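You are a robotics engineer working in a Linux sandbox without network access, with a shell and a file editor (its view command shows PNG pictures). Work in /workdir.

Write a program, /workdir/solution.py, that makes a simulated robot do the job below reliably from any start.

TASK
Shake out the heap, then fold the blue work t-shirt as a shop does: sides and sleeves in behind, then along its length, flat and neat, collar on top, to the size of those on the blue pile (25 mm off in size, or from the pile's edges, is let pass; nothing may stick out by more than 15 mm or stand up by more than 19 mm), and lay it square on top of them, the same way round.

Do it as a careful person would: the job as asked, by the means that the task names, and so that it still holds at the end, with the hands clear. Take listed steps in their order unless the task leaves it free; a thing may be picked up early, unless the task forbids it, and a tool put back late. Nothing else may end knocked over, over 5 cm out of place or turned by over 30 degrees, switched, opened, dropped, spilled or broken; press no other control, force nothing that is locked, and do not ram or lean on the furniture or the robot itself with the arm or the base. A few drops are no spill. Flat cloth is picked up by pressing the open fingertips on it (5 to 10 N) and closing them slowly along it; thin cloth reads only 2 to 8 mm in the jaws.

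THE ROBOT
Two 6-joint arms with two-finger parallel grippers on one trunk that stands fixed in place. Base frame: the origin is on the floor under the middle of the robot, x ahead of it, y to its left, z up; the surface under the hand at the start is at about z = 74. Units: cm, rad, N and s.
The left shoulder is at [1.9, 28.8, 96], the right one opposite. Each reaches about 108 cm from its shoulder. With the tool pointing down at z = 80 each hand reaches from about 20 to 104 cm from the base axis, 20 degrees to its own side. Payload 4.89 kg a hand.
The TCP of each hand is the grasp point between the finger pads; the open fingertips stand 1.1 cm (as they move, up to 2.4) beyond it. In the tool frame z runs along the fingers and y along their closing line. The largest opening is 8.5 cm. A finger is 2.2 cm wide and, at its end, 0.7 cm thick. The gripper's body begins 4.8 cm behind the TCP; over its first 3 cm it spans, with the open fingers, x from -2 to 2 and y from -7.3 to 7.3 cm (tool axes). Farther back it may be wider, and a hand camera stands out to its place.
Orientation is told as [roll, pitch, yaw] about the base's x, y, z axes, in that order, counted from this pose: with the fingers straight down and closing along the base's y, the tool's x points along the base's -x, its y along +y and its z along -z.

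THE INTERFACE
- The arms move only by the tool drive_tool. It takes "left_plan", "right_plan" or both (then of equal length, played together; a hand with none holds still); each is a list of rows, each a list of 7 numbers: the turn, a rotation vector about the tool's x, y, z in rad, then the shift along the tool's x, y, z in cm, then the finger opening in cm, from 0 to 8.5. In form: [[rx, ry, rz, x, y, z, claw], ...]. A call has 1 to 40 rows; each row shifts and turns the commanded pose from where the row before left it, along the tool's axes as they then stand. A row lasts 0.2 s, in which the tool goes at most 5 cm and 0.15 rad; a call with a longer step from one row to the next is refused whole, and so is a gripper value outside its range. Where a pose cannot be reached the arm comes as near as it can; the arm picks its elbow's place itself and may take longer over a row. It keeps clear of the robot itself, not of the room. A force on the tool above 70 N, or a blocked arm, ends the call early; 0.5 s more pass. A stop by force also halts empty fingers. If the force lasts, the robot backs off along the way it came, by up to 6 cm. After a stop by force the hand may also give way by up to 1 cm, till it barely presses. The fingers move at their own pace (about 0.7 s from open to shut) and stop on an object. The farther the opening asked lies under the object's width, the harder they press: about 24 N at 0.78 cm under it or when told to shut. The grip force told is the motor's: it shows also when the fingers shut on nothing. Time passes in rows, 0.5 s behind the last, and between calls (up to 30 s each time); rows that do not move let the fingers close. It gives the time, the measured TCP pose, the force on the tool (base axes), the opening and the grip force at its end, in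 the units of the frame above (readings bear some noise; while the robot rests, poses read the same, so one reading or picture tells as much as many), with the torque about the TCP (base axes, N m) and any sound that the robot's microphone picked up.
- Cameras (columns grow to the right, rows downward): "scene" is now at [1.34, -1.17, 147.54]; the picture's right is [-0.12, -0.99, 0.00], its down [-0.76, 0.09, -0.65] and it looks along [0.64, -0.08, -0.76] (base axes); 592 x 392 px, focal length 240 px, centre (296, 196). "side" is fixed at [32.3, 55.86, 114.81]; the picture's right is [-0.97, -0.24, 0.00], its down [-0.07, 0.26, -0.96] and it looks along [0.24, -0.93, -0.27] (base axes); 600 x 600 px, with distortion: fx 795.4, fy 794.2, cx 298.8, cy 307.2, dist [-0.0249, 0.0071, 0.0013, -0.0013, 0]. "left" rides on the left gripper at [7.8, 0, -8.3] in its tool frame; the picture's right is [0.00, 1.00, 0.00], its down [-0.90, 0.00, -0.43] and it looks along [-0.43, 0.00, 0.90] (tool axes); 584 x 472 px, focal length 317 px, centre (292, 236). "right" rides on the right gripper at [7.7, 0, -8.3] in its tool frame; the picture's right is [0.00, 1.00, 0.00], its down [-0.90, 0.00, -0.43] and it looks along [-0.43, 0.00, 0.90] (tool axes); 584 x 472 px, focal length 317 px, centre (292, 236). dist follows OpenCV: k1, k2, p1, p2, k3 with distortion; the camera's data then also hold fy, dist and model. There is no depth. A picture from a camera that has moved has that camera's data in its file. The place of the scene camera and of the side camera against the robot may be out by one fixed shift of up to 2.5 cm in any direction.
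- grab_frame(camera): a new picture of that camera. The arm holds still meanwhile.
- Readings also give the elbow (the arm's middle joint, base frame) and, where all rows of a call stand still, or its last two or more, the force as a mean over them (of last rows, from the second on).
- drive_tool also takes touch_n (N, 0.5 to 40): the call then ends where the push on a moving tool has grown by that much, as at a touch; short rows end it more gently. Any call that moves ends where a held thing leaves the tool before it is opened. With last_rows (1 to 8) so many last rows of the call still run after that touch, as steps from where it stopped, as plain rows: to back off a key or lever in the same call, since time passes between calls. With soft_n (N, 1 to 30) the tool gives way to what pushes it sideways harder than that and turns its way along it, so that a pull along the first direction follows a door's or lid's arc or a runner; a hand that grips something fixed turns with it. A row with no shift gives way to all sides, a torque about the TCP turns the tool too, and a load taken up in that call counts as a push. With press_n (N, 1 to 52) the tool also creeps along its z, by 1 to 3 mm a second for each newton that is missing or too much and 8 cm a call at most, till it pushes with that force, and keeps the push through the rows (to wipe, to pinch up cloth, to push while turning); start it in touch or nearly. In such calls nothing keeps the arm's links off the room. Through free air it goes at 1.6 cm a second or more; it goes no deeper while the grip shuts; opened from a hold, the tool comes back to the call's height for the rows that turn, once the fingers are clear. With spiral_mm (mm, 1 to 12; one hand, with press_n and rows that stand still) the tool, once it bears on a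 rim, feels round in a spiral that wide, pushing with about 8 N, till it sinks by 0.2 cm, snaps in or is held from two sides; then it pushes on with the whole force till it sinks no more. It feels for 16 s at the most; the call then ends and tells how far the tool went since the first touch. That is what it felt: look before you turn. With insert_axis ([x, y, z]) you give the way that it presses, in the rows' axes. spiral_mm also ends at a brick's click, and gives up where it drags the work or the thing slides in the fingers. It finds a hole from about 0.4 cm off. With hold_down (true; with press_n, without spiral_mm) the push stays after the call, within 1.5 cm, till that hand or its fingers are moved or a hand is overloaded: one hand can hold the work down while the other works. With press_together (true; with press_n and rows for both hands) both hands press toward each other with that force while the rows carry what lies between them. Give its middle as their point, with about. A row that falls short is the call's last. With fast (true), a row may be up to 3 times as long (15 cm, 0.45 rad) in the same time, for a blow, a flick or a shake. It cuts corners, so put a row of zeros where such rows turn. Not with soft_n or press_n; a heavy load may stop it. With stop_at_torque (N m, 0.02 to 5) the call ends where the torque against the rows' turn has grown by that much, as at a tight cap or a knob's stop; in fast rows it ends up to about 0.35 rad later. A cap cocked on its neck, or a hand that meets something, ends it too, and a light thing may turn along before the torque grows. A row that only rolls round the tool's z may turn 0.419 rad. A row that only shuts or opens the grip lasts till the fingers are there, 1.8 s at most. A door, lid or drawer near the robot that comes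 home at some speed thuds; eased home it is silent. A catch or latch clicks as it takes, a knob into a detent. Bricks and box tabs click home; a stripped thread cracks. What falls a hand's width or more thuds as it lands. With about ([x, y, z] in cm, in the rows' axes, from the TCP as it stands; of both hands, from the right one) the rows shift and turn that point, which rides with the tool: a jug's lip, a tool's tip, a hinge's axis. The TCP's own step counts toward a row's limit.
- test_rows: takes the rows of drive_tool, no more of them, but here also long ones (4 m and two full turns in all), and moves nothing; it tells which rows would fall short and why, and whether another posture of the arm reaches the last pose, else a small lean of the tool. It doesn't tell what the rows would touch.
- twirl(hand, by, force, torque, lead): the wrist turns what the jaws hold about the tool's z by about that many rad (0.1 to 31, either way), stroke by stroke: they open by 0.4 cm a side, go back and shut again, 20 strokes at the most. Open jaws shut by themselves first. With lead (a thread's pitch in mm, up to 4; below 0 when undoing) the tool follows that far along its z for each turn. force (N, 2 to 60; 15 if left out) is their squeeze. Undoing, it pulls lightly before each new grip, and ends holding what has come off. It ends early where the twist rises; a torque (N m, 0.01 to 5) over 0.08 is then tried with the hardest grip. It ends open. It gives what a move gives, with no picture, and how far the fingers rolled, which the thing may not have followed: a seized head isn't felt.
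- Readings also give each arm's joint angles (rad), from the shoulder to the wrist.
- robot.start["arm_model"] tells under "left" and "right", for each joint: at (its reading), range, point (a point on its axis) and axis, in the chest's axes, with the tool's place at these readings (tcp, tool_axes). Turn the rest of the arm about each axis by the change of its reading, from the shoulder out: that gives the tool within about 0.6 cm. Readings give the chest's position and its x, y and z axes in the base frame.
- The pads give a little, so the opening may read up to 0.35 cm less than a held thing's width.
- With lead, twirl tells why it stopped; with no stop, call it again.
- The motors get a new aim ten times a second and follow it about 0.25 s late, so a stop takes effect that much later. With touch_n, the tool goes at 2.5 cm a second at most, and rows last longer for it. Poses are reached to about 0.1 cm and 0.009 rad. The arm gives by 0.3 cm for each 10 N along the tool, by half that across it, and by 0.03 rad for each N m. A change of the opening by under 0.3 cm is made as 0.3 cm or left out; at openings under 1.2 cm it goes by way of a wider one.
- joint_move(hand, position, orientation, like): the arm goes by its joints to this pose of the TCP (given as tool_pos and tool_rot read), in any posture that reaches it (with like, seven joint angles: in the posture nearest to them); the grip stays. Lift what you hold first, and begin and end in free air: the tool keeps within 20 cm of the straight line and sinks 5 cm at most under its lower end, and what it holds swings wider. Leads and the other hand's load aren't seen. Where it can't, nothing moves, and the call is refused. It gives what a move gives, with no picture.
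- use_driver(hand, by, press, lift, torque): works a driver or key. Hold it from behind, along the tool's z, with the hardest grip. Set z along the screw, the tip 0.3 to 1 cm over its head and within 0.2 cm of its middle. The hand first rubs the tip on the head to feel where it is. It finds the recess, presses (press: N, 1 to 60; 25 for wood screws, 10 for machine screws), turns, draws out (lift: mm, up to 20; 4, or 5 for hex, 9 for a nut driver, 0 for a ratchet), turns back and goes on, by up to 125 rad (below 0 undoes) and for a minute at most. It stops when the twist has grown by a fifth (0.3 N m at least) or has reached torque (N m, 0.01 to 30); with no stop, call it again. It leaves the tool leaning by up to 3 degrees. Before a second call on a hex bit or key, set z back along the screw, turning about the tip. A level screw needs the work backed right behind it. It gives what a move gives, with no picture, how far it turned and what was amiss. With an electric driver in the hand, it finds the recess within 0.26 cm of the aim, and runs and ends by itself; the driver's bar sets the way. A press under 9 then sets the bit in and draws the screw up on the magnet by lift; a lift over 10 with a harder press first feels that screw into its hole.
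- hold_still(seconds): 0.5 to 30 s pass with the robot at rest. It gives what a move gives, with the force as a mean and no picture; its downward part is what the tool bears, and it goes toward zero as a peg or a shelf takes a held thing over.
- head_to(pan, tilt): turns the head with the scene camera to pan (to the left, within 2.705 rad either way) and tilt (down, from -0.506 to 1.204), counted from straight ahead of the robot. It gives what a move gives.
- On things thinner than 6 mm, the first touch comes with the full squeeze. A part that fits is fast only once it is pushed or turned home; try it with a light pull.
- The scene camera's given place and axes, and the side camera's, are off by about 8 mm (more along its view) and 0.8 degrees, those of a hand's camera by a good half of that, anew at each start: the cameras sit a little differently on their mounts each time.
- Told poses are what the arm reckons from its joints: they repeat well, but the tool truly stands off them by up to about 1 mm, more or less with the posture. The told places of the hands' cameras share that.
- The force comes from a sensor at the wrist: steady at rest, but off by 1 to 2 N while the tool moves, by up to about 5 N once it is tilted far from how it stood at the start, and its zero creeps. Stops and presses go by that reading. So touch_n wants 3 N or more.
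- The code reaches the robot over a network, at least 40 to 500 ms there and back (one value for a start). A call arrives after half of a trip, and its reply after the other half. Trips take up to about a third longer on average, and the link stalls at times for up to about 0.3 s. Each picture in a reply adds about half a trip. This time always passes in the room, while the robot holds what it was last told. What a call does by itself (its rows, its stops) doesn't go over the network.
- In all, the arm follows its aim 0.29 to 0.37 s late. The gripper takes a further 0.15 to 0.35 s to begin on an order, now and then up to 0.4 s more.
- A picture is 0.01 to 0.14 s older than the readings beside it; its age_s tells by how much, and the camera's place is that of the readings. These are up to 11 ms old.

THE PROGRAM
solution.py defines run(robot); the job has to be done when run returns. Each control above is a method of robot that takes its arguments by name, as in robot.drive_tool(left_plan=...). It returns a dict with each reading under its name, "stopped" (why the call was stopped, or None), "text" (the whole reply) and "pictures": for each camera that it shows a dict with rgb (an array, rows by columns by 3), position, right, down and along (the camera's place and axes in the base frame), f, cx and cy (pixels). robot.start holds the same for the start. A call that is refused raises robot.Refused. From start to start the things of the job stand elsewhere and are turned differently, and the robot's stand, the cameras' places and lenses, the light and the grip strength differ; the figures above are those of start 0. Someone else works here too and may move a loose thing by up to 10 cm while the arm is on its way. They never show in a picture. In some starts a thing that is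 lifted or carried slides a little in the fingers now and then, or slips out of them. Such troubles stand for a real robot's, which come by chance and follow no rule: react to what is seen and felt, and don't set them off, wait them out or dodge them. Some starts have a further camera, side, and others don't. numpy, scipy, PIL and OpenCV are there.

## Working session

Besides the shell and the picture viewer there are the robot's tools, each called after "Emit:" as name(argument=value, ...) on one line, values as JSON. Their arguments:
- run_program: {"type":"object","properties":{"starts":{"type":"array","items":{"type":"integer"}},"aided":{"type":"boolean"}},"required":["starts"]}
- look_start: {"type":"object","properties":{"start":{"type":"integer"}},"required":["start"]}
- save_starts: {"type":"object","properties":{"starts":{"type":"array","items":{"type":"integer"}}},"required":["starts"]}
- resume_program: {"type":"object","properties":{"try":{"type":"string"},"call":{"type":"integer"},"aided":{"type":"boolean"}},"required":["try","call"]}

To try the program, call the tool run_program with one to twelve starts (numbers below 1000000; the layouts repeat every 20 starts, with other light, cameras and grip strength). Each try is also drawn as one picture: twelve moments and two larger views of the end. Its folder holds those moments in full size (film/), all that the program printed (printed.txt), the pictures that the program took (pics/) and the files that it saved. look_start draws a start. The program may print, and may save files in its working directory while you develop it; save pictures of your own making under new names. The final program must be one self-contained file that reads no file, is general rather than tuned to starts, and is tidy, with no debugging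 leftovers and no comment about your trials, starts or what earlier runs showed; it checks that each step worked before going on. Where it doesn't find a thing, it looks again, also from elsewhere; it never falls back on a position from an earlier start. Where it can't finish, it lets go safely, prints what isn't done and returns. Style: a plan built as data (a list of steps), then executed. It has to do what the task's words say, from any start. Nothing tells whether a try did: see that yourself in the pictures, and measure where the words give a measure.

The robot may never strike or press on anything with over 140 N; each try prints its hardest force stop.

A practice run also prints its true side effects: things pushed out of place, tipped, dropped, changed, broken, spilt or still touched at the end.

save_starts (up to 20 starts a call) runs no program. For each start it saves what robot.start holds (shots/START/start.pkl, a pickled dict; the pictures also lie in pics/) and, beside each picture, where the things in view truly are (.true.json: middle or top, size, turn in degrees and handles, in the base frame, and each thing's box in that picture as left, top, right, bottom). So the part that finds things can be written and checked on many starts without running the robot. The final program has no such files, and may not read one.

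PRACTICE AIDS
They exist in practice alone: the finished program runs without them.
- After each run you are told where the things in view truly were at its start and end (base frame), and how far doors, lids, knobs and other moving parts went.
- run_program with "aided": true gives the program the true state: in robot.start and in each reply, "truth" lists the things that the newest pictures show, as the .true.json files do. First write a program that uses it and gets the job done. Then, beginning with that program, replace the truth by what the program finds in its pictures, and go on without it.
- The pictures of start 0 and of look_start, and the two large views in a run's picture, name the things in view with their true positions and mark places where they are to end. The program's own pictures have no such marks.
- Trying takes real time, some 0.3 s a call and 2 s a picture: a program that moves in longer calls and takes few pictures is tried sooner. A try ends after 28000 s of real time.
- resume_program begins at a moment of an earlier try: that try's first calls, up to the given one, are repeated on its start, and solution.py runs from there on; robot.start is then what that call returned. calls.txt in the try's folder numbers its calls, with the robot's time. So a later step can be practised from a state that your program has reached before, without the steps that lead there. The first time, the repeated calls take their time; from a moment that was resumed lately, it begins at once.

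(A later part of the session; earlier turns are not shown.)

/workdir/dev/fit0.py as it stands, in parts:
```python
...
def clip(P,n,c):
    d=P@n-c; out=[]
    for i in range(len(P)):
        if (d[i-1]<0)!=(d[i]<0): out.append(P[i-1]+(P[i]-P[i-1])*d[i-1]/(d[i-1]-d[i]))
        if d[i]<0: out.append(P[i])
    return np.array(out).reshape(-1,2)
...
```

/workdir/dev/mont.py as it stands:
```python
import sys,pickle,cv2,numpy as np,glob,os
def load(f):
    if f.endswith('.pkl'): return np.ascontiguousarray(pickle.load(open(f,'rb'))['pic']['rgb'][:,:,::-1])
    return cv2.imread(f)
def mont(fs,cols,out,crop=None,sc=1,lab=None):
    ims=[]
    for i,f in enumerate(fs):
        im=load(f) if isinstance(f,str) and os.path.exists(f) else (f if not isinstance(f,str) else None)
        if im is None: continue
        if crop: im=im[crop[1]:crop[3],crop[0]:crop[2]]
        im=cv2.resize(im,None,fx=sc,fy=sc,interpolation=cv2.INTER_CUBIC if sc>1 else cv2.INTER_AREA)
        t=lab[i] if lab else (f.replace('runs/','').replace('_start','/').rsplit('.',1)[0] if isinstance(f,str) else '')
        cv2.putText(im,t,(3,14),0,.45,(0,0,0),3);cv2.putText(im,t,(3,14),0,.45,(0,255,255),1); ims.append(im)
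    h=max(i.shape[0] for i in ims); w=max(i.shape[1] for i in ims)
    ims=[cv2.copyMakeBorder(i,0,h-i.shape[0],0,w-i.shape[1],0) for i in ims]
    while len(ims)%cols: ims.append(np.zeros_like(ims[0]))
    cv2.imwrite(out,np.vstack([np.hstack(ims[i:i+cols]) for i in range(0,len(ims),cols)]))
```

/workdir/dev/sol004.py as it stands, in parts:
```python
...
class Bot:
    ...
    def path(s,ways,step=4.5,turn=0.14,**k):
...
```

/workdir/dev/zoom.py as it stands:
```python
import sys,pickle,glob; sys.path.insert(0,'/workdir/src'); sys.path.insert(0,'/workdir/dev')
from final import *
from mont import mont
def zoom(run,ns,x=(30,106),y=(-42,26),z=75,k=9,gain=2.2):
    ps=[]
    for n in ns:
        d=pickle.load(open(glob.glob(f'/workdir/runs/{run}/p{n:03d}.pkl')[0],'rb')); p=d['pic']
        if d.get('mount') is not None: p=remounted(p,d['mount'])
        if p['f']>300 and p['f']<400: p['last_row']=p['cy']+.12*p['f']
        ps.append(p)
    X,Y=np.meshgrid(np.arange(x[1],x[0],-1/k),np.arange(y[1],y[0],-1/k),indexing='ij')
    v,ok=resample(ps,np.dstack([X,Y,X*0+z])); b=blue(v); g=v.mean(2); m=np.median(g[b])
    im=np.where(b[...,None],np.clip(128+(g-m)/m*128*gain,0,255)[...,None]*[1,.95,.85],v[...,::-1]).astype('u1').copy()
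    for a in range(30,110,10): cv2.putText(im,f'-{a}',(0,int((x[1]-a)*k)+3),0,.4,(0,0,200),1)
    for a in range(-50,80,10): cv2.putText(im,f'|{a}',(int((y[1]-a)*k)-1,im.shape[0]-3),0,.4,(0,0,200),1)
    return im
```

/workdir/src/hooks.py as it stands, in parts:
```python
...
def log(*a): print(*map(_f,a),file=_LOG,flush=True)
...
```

View /workdir/tmp/a.png

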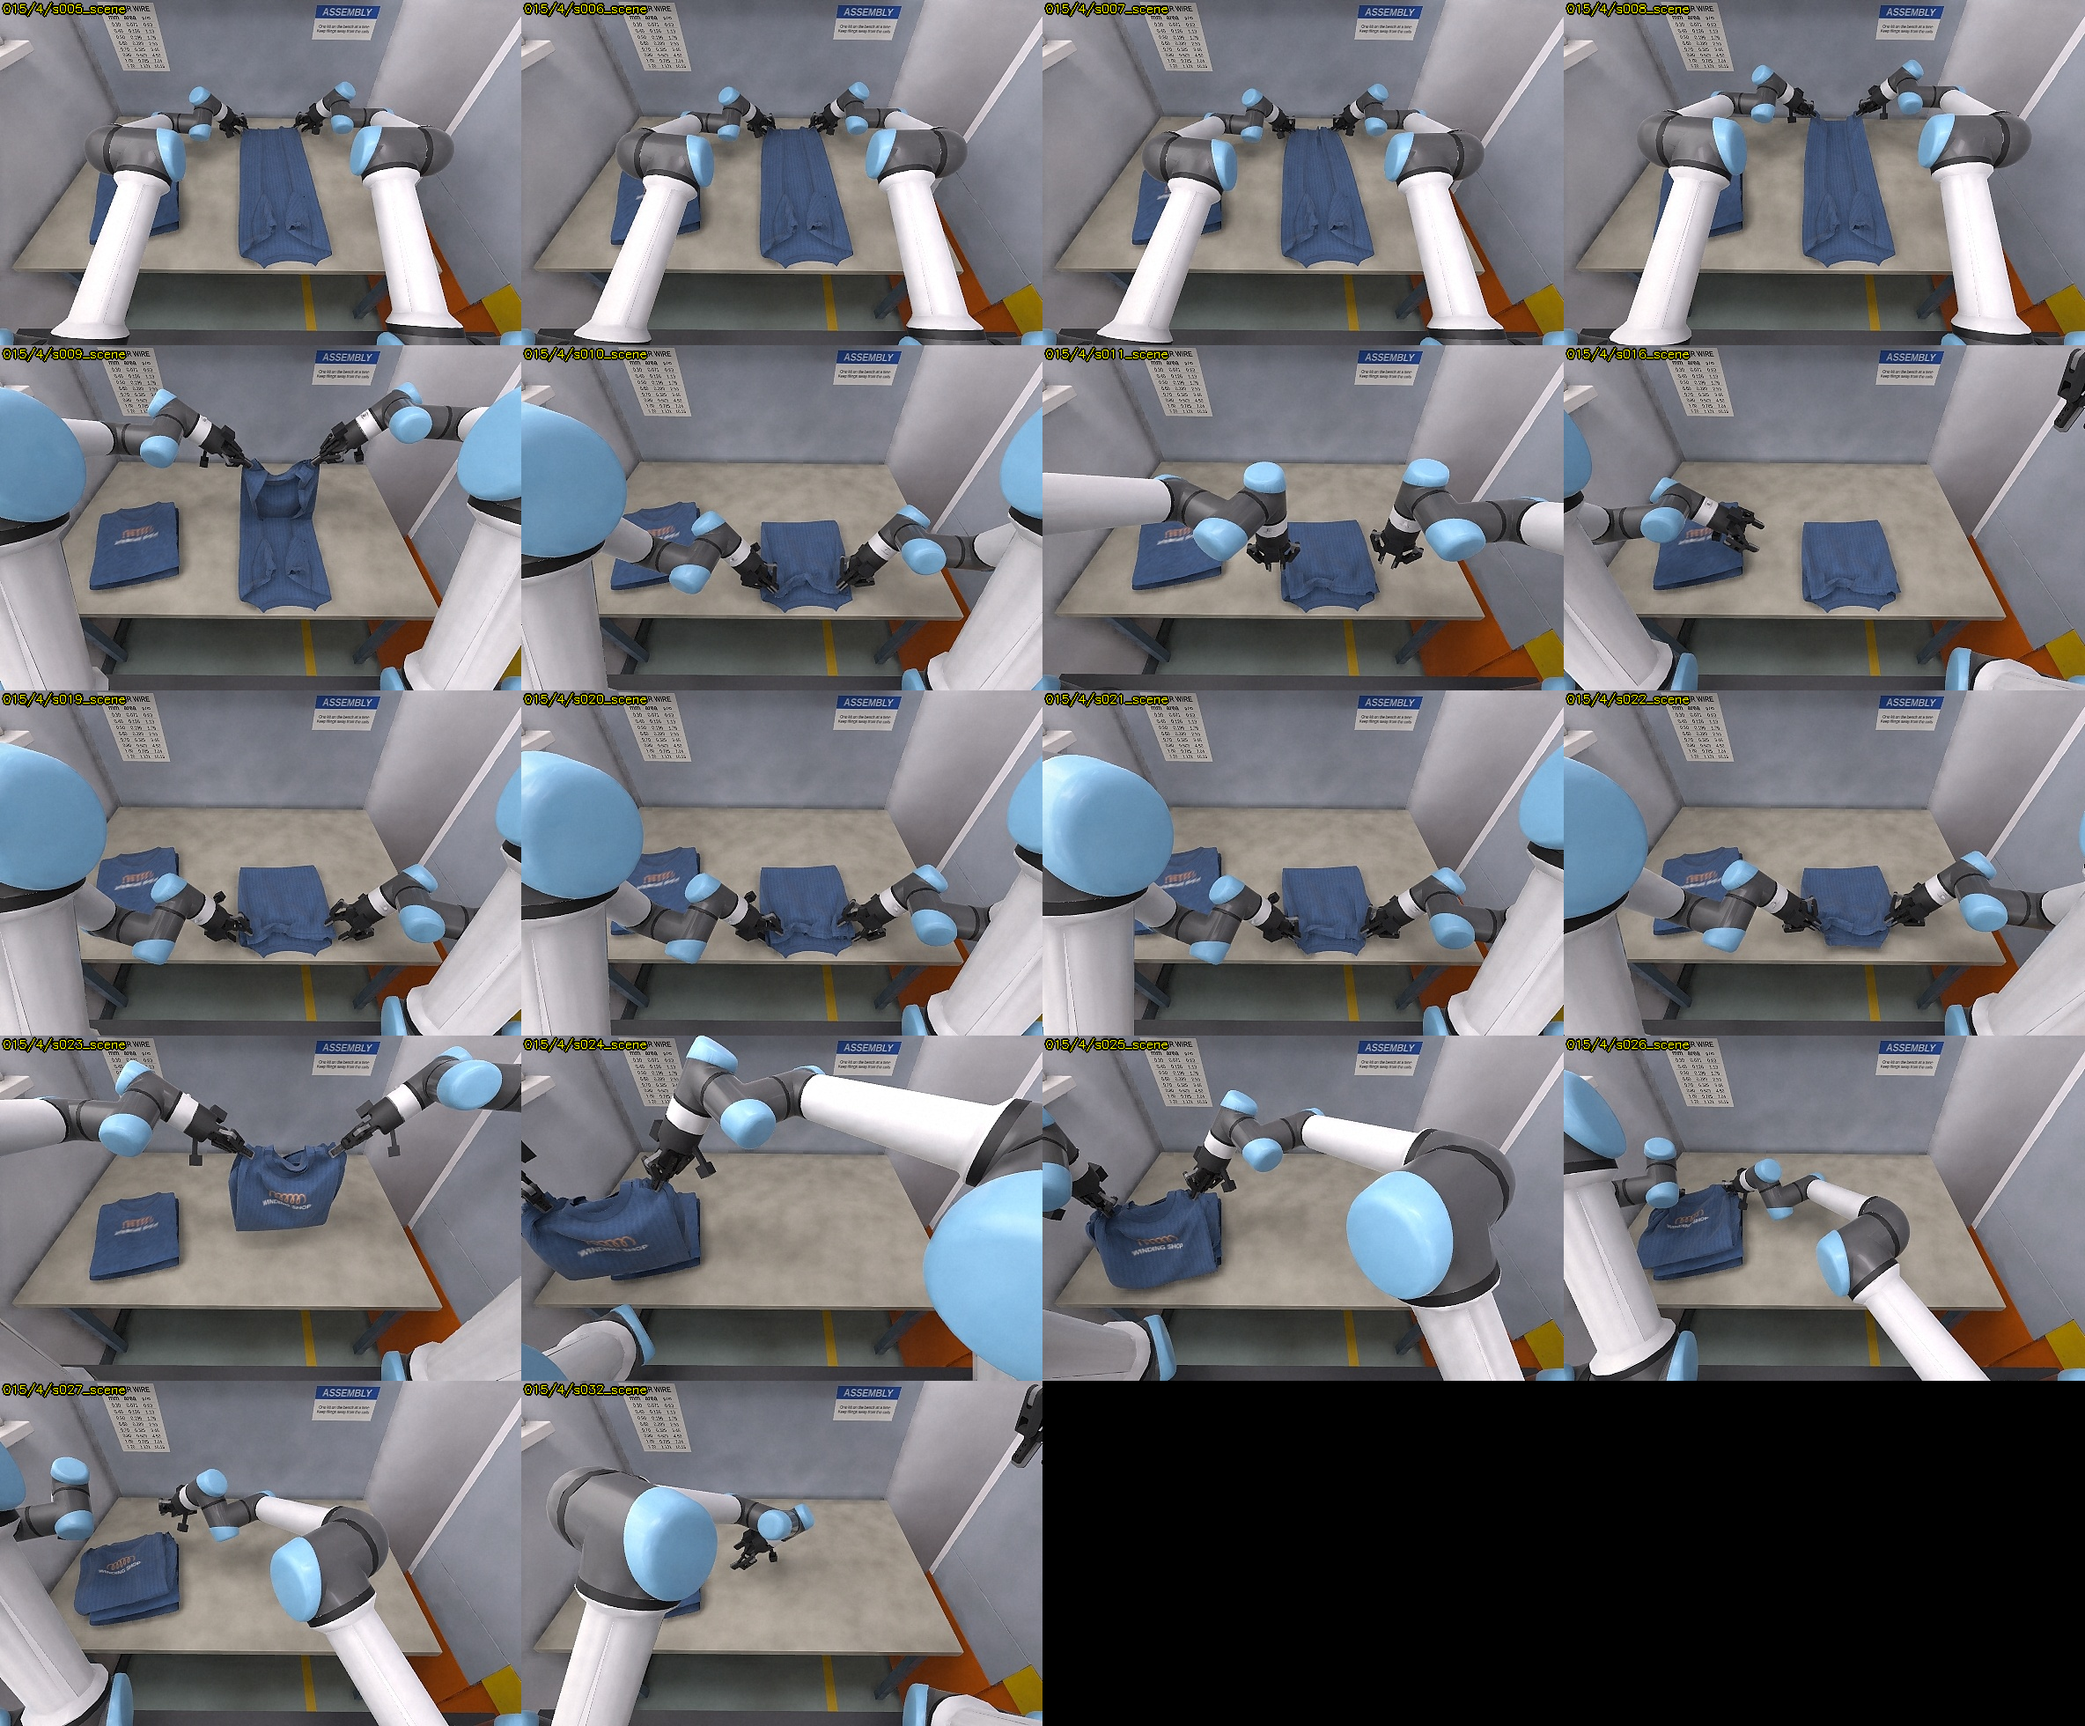

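```bash
cd /workdir; python - <<'E'
import sys; sys.path.insert(0,'dev')
from zoom import *
from mont import *
r='015_start4'
a=zoom(r,(2,4),x=(30,106),y=(-36,20),k=8); b=zoom(r,(13,15),x=(30,80),y=(-32,14),z=75.5,k=12); c=zoom(r,(29,31),x=(34,84),y=(22,70),z=79.5,k=12)
mont([a,b,c,load(f'runs/{r}/p017.pkl'),load(f'runs/{r}/p033.pkl'),load(f'runs/{r}/p029.pkl')],3,'tmp/a.png')
mont([f'runs/{r}/s{n:03d}_scene.jpg' for n in (22,23,24,25,26,27)],3,'tmp/b.png',crop=(0,90,430,330),sc=1.6)
E
```

```text
(no output)
```

View /workdir/tmp/a.png

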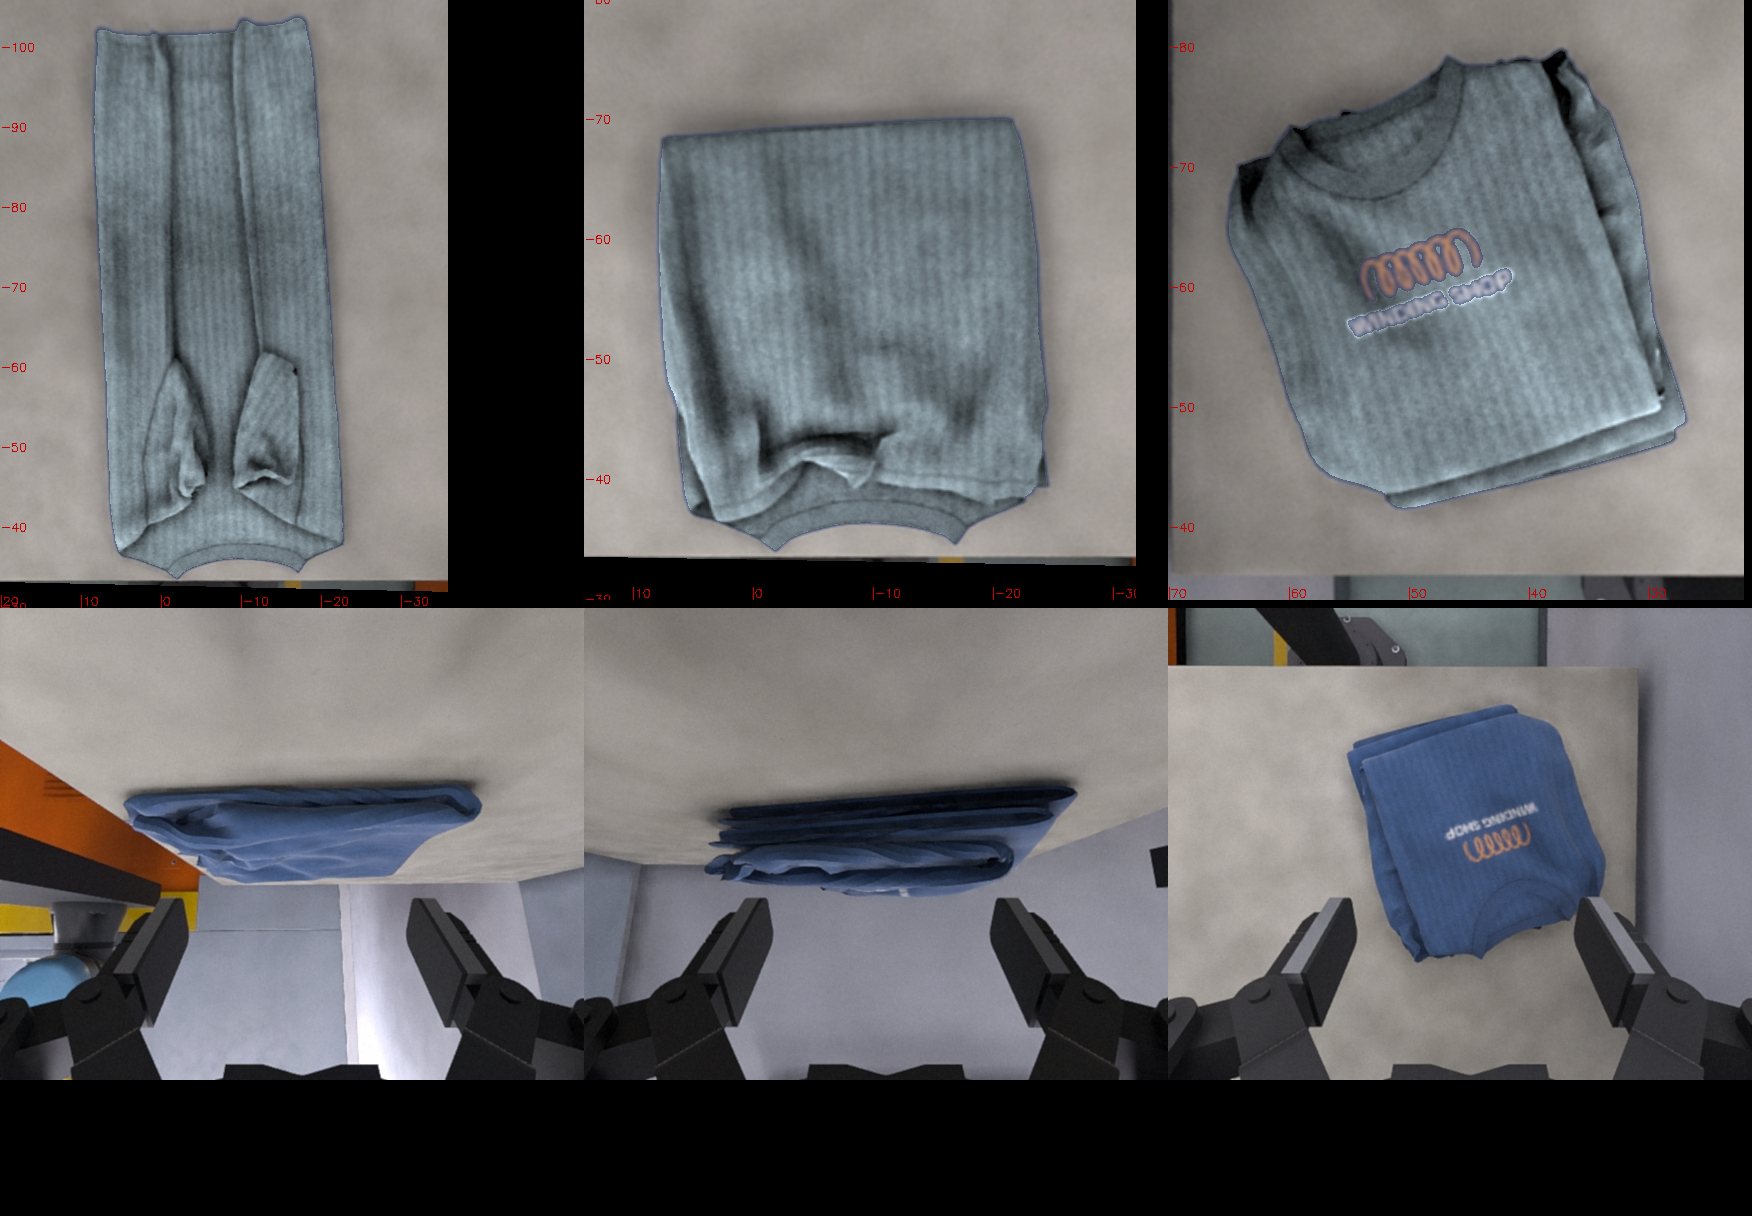

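View /workdir/tmp/b.png

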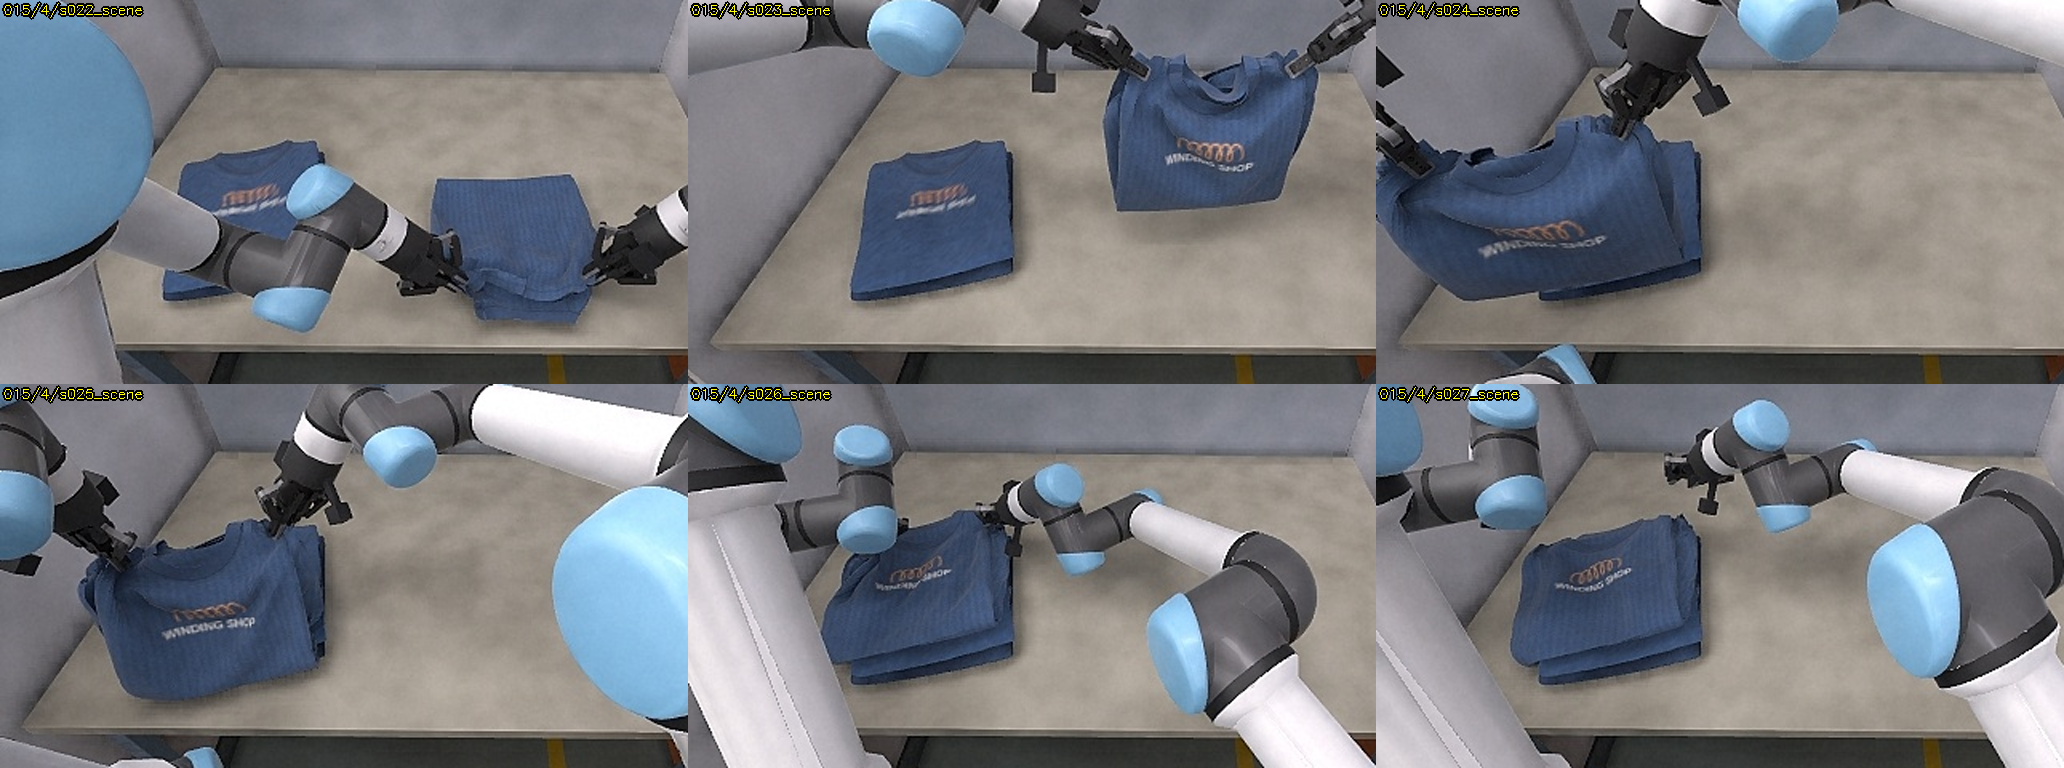

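```bash
cd /workdir; python - <<'E'
import sys,pickle; sys.path.insert(0,'dev')
from mont import *
r='015_start4'
def g(im,ga=2.0): return np.clip(255*(im/255.)**.8*1.5,0,255).astype('u1')
a=load(f'runs/{r}/p017.pkl')[160:290,100:500][::-1,::-1]; b=load(f'runs/{r}/p033.pkl')[160:300,100:500][::-1,::-1]
mont([g(a),g(b)],1,'tmp/a.png',sc=4)
mont([f'runs/{r}/s{n:03d}_scene.jpg' for n in (7,8,9,10,11,21)],3,'tmp/b.png',crop=(230,110,410,320),sc=3.4)
for n in (13,29):
    for t in pickle.load(open(f'runs/{r}/p{n:03d}.pkl','rb'))['truth']: print(n,t)
E
```

```text
13 {'name': 'blue work t-shirt', 'centre': [53.3, -8.0, 75.3], 'corners': [[69.6, -21.3, 75.6], [68.2, 7.4, 76.3], [37.1, 5.4, 75.1], [39.5, -24.3, 75.9]], 'top_z': 79.0, 'own_corners': [[39.1, -1.9, 74.6], [39.4, -22.1, 75.5], [47.0, -14.4, 75.5], [45.2, -4.5, 75.5]], 'lies_open': 0.3, 'neck': [36.0, -9.3, 74.2]}
29 {'name': 'blue work t-shirt', 'centre': [60.0, 47.8, 79.0], 'corners': [[79.8, 37.5, 79.7], [70.1, 64.5, 79.4], [43.4, 56.9, 77.5], [50.2, 29.3, 79.1]], 'top_z': 81.8, 'own_corners': [[69.4, 59.4, 79.6], [78.2, 37.4, 79.0], [62.2, 40.4, 79.2], [56.5, 49.4, 78.8]], 'lies_open': 0.3, 'neck': [75.3, 53.4, 78.1]}
29 {'name': 'folded work t-shirt', 'centre': [60.9, 44.2, 76.9], 'size': [28.6, 37.2, 2.0], 'yaw': -73.0, 'tilt': 0, 'foot_top_z': [76.0, 77.9]}
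29 {'name': 'folded work t-shirt', 'centre': [60.7, 43.9, 74.9], 'size': [28.6, 37.2, 2.0], 'yaw': -77.0, 'tilt': 0, 'foot_top_z': [73.6, 76.2]}
```

View /workdir/tmp/a.png

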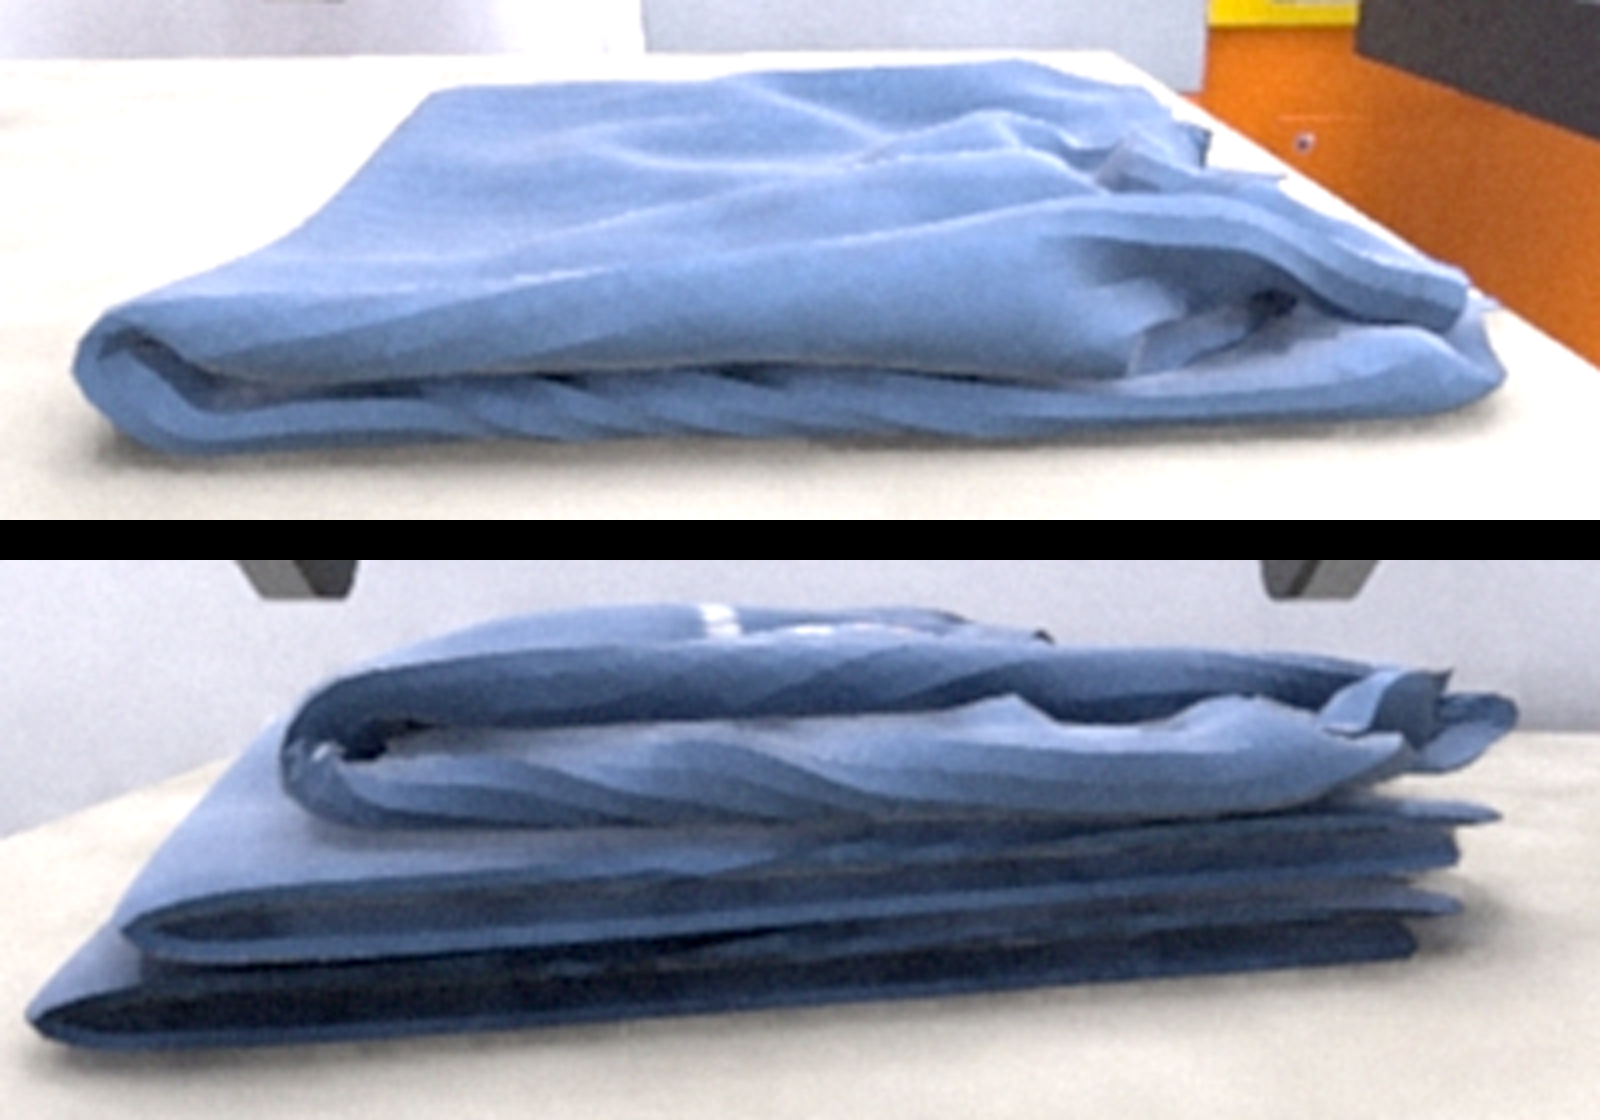

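View /workdir/tmp/b.png

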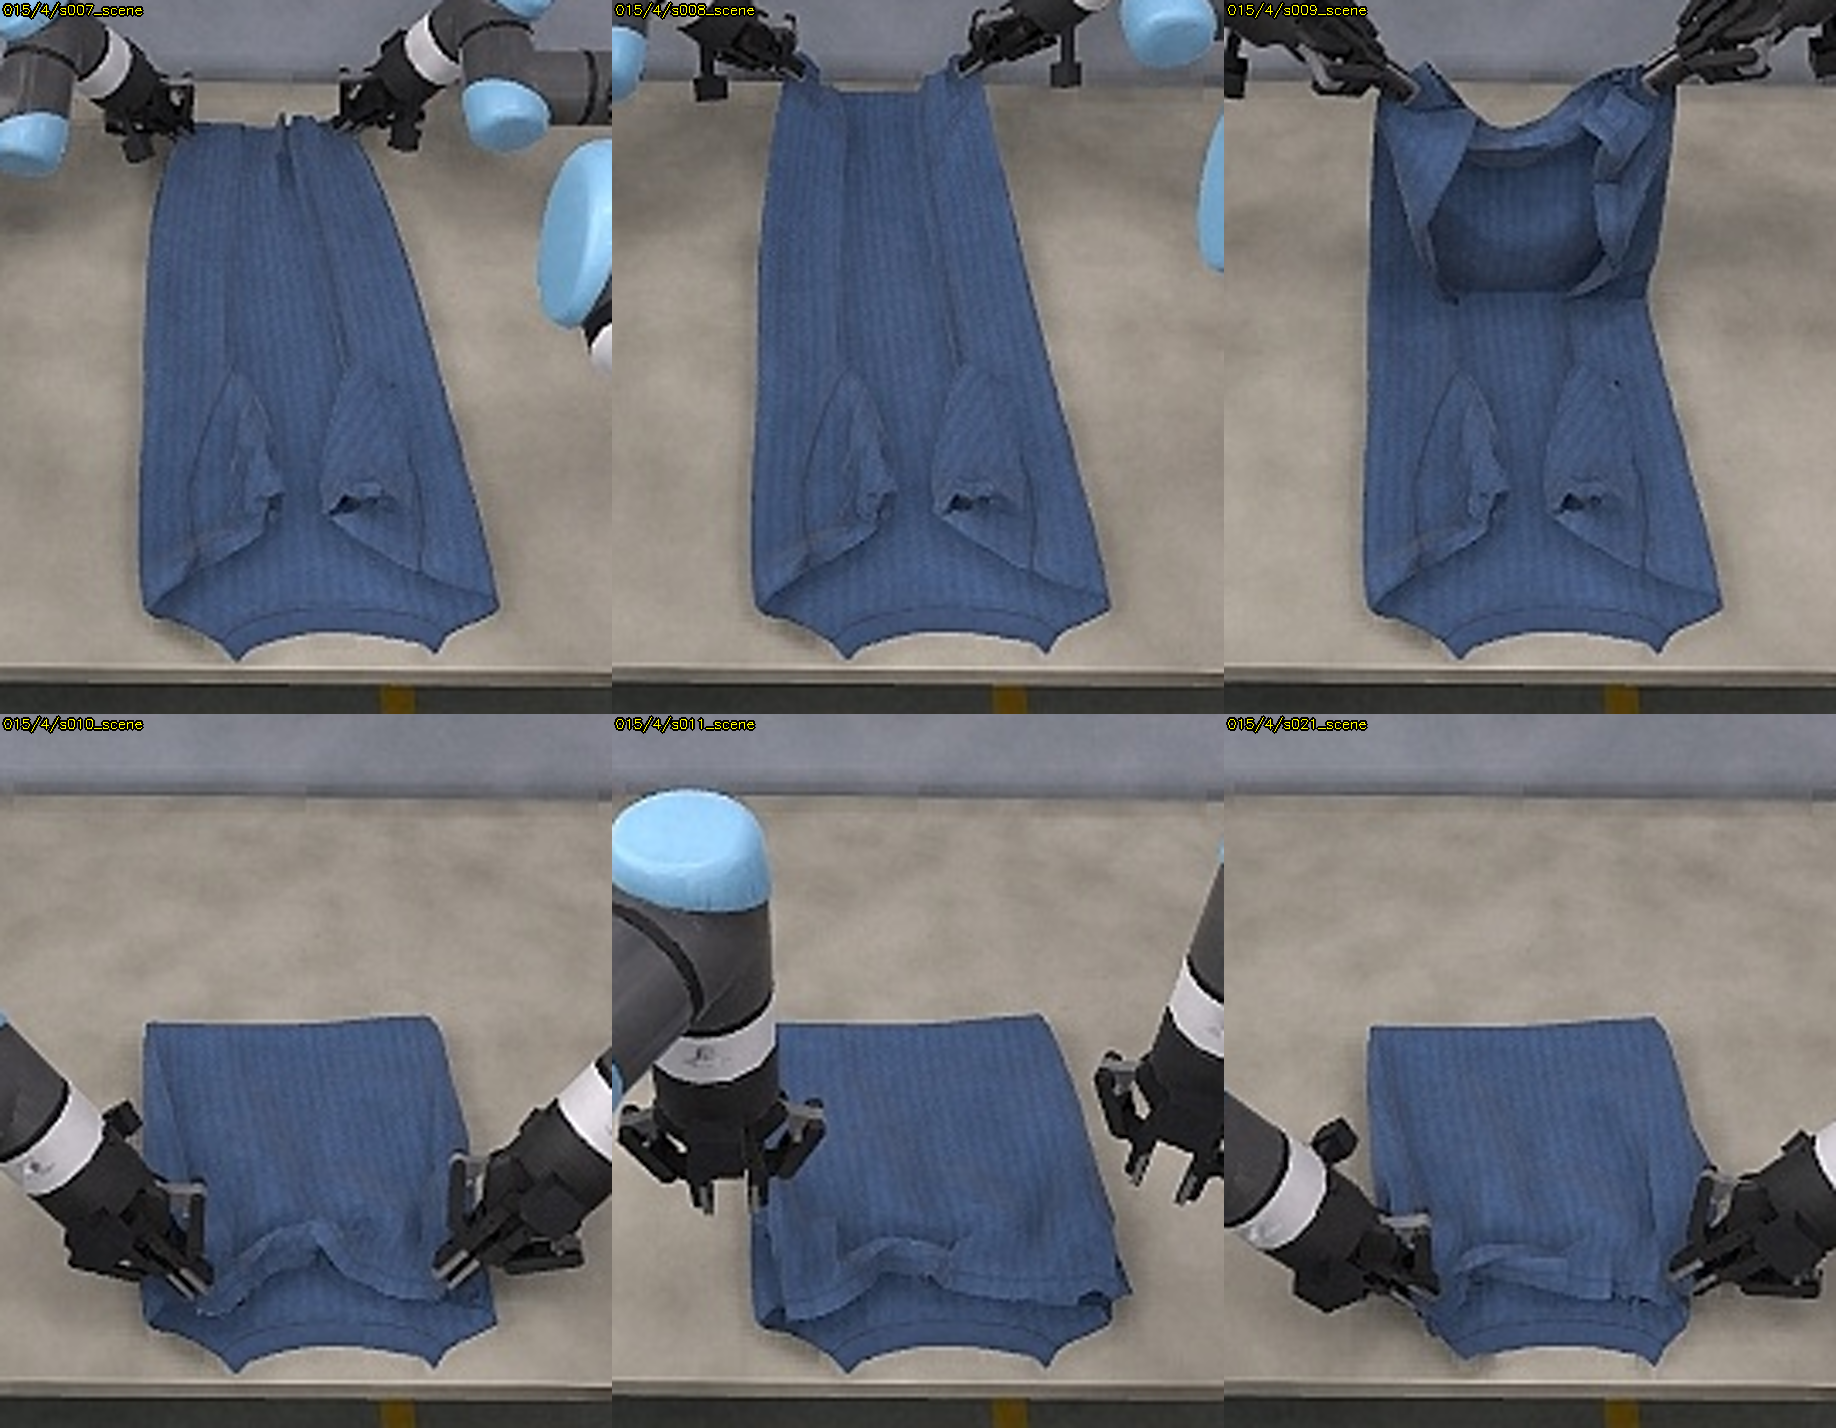

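```bash
cd /workdir; ls runs/014_start4 | head -80 | tr '\n' ' '; head -40 runs/014_start4/log.txt; python - <<'E'
import sys,glob,re
import numpy as np
tot={}
for f in sorted(glob.glob('runs/014_start*/log.txt')):
    st='';d={}
    for l in open(f):
        if l.startswith('STEP'): st=l.split()[1]
        m=re.search(r'dt=([\d.]+) n=\d+ r=(\d+)',l)
        if m: a=d.setdefault(st,[0,0]); a[0]+=float(m[1]); a[1]+=int(m[2])
    print(f[5:-8],{k:(round(v[0]),v[1]) for k,v in d.items()},sum(v[1] for v in d.values()))
E
```

```text
calls.txt film film.png h039.jpg h047.jpg h057.jpg h069.jpg h081.jpg h093.jpg log.txt p003.pkl p005.pkl p010.pkl p012.pkl p014.pkl p016.pkl p018.pkl p020.pkl p022.pkl p024.pkl p026.pkl p028.pkl p030.pkl p032.pkl p035.pkl p039.pkl p041.pkl p043.pkl p047.pkl p049.pkl p051.pkl p057.pkl p061.pkl p063.pkl p069.pkl p073.pkl p075.pkl p081.pkl p085.pkl p087.pkl p093.pkl p097.pkl p099.pkl p109.pkl p111.pkl p121.pkl p123.pkl p129.pkl p131.pkl p133.pkl p136.pkl p138.pkl p145.pkl p147.pkl p149.pkl p151.pkl p153.pkl p158.pkl p162.pkl p166.pkl p168.pkl p170.pkl p172.pkl pics printed.txt s101_side.jpg s102_side.jpg s103_side.jpg s104_side.jpg s105_side.jpg s106_side.jpg s113_side.jpg s114_side.jpg s115_side.jpg s116_side.jpg s117_side.jpg s118_side.jpg s124_side.jpg s125_side.jpg s126_side.jpg VARIANT {'inset': 4.4, 'bite': 1.1, 'yaw0': 0, 'yaw1': 0, 'lean1': (0.5, 0), 'end_z': 1.6, 'stroke': (3, 0), 't_along': 6.4}
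STEP find_pile None
#1 t=1.3 dt=1.3 n=0 r=2 |[54.9,11.2,111.4] w=8.53 F=[0,0,0] |[55.2,-33.8,106.1] w=8.53 F=[0,0,0] 
#2 t=2.7 dt=1.4 n=3 r=2 |[58.4,40.0,116.0] w=8.53 F=[-1,1,0] |[38.0,-37.9,131.9] w=4.0 F=[0,0,0] 
#3 pic left [88.1,[[69.2,-10.9,74.2],[66.0,-9.0,74.1],[69.0,-2.7,77.0],[69.0,-4.1,74.4]],[53.6,-4.5,81.9],0.12]
#4 t=4.3 dt=1.6 n=2 r=2 |[62.8,39.9,120.1] w=8.53 F=[0,0,0] |[38.0,-38.0,132.1] w=4.0 F=[0,0,0] 
  neck (F(77.4,49.5,195.0deg,0.0x0.0),0.44)
  collar (F(77.5,49.1,195.0deg,36.2x27.7),0.44) ((14.2,14.0),(14.1,14.0),(13.7,13.7),(13.4,13.3),(13.4,13.3))
  pile F(77.5,49.1,195.0deg,36.2x27.7) 77.0
#6 t=7.2 dt=2.9 n=4 r=4 |[60.1,44.6,87.4] w=0.0 F=[0,0,0] |[38.0,-38.0,132.1] w=4.0 F=[0,0,0] 
#7 t=11.7 dt=4.5 n=10 r=10 |[60.2,44.6,80.0] w=0.0 F=[0,0,4] |[38.0,-38.1,132.1] w=4.0 F=[0,0,0] stopped in row 9 (left hand): the force on the tool changed by as much as was asked; the c
#8 t=13.4 dt=1.7 n=1 r=4 |[60.2,44.6,89.9] w=4.0 F=[0,0,0] |[38.0,-38.0,132.1] w=4.0 F=[0,0,0] 
#9 t=15.6 dt=2.2 n=3 r=4 |[68.2,44.4,115.8] w=8.47 F=[0,0,0] |[38.0,-38.0,132.1] w=4.0 F=[0,0,0] 
#11 t=17.2 dt=1.6 n=2 r=2 |[64.6,44.4,113.2] w=8.47 F=[0,0,-1] |[38.0,-38.1,132.1] w=4.0 F=[0,0,0] 
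#13 t=19.2 dt=2.0 n=3 r=2 |[65.0,14.4,113.4] w=8.47 F=[-1,1,0] |[38.0,-38.1,132.1] w=4.0 F=[0,0,0] 
#15 t=21.9 dt=2.7 n=3 r=3 |[67.5,38.2,92.9] w=8.47 F=[0,0,0] |[38.0,-38.1,132.1] w=4.0 F=[0,0,0] 
#17 t=24.1 dt=2.2 n=5 r=3 |[60.4,33.8,91.2] w=8.47 F=[0,0,0] |[38.0,-38.1,132.1] w=4.0 F=[0,0,0] 
#19 t=27.0 dt=2.9 n=3 r=4 |[48.0,23.9,110.3] w=8.47 F=[0,-1,0] |[38.0,-38.1,132.1] w=4.0 F=[0,0,0] 
#21 t=29.0 dt=2.0 n=4 r=2 |[61.3,35.5,111.7] w=8.47 F=[0,0,0] |[38.0,-38.0,132.1] w=4.0 F=[0,0,0] 
#23 t=31.2 dt=2.2 n=5 r=3 |[61.8,34.1,112.3] w=8.47 F=[0,1,0] |[38.0,-38.1,132.1] w=4.0 F=[0,0,0] 
  mount [-2.1,3.3,-5.1,-0.1,-0.6,-0.5]
#25 t=33.4 dt=2.2 n=5 r=3 |[63.7,44.4,115.2] w=8.47 F=[-1,0,0] |[38.0,-38.0,132.0] w=4.0 F=[0,0,0] 
#27 t=35.0 dt=1.6 n=2 r=2 |[68.4,44.5,118.1] w=8.47 F=[0,0,-1] |[38.0,-38.0,132.0] w=4.0 F=[0,0,0] 
  neck (F(77.6,49.2,195.5deg,0.0x0.0),0.48)
  collar (F(77.6,48.9,195.5deg,35.9x27.6),0.48) ((14.1,13.9),(13.9,13.9),(13.6,13.6),(13.3,13.3),(13.4,13.3))
  pile F(77.6,48.9,195.5deg,35.9x27.6) 77.65
STEP shake_out None
#29 t=37.5 dt=2.5 n=5 r=4 |[58.4,-9.1,115.8] w=8.47 F=[0,0,0] |[38.0,-38.0,132.0] w=4.0 F=[0,0,0] 
#31 t=39.1 dt=1.6 n=2 r=2 |[62.8,-8.9,120.2] w=8.47 F=[1,0,0] |[38.0,-38.0,132.0] w=4.0 F=[0,0,0] 
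#33 t=41.5 dt=2.4 n=6 r=3 |[37.8,45.9,131.8] w=4.0 F=[0,0,0] |[38.0,-38.0,132.0] w=4.0 F=[0,0,0] 
#34 t=43.8 dt=2.3 n=6 r=4 |[37.9,46.0,131.8] w=4.0 F=[0,0,0] |[74.7,-17.9,94.4] w=8.53 F=[0,0,-1] 
  pinch (right) (([67.1,-15.7],0.69))
#36 t=46.2 dt=2.4 n=6 r=42 |[37.9,46.0,131.8] w=4.0 F=[0,0,0] |[67.2,-15.6,77.4] w=4.6 F=[-2,0,12] 
#37 t=53.5 dt=7.3 n=8 r=297 |[37.9,45.9,131.8] w=4.0 F=[0,0,0] |[67.3,-15.7,77.5] w=0.4 F=[0,0,7] 
#38 t=58.5 dt=5.0 n=20 r=115 |[38.0,46.1,132.0] w=4.0 F=[0,0,0] |[46.6,-1.5,157.8] w=0.35 F=[1,3,-1] 
#39 pic scene [157.7,[[50.7,-5.9,146.3],[43.1,-4.9,108.2],[51.2,-0.9,85.2],[50.9,-8.5,117.3]],[48.3,4.1,100.4],0.07]
  hangs 69.75
#40 t=62.3 dt=3.8 n=13 r=67 |[38.1,46.0,132.0] w=4.0 F=[0,0,0] |[58.0,-27.0,104.7] w=0.33 F=[2,1,-1] 
#41 pic scene [103.3,[[64.8,-29.1,92.5],[47.4,-17.2,74.7],[57.2,16.6,75.4],[58.6,-20.1,74.1]],[52.1,4.3,75.4],0.22]
#42 t=64.5 dt=2.2 n=5 r=34 |[65.4,19.4,94.5] w=8.53 F=[0,0,0] |[58.1,-27.0,104.8] w=0.33 F=[1,2,-1] 
014_start0 {'find_pile': (28, 44), 'shake_out': (177, 1595), 'take_hem': (13, 19)} 1658
014_start1 {'find_pile': (33, 48), 'shake_out': (79, 1663), 'take_hem': (61, 730), 'turn_round': (34, 452), 'lay_face_down': (16, 135), 'fold_sides': (59, 634), 'fold_length': (26, 292), 'lay_on_pile': (70, 509)} 4463
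014_start10 {'find_pile': (31, 46), 'shake_out': (196, 3160)} 3206
014_start11 {'find_pile': (36, 50), 'shake_out': (83, 1670), 'take_hem': (66, 772), 'lay_face_down': (17, 139), 'fold_sides': (73, 868), 'fold_length': (27, 330)} 3829
014_start2 {'find_pile': (38, 48), 'shake_out': (179, 1922)} 1970
014_start3 {'find_pile': (28, 45), 'shake_out': (75, 1531), 'take_hem': (60, 773), 'lay_face_down': (15, 111), 'fold_sides': (66, 839), 'fold_length': (22, 184), 'lay_on_pile': (64, 586)} 4069
014_start4 {'find_pile': (35, 52), 'shake_out': (81, 1789), 'take_hem': (66, 786), 'turn_round': (36, 440), 'lay_face_down': (17, 132), 'fold_sides': (63, 703), 'fold_length': (29, 282), 'lay_on_pile': (80, 447)} 4631
014_start5 {'find_pile': (37, 50), 'shake_out': (81, 1692), 'take_hem': (63, 777), 'turn_round': (35, 487)} 3006
014_start6 {'find_pile': (33, 47), 'shake_out': (172, 3046), 'take_hem': (28, 321), 'turn_round': (36, 421), 'lay_face_down': (15, 109), 'fold_sides': (33, 388)} 4332
014_start7 {'find_pile': (42, 52), 'shake_out': (91, 1615), 'take_hem': (64, 688), 'lay_face_down': (17, 127), 'fold_sides': (86, 911), 'fold_length': (31, 302), 'lay_on_pile': (97, 545)} 4240
014_start8 {'find_pile': (32, 49), 'shake_out': (189, 1768)} 1817
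014_start9 {'find_pile': (30, 45), 'shake_out': (174, 1932), 'take_hem': (16, 49)} 2026
```

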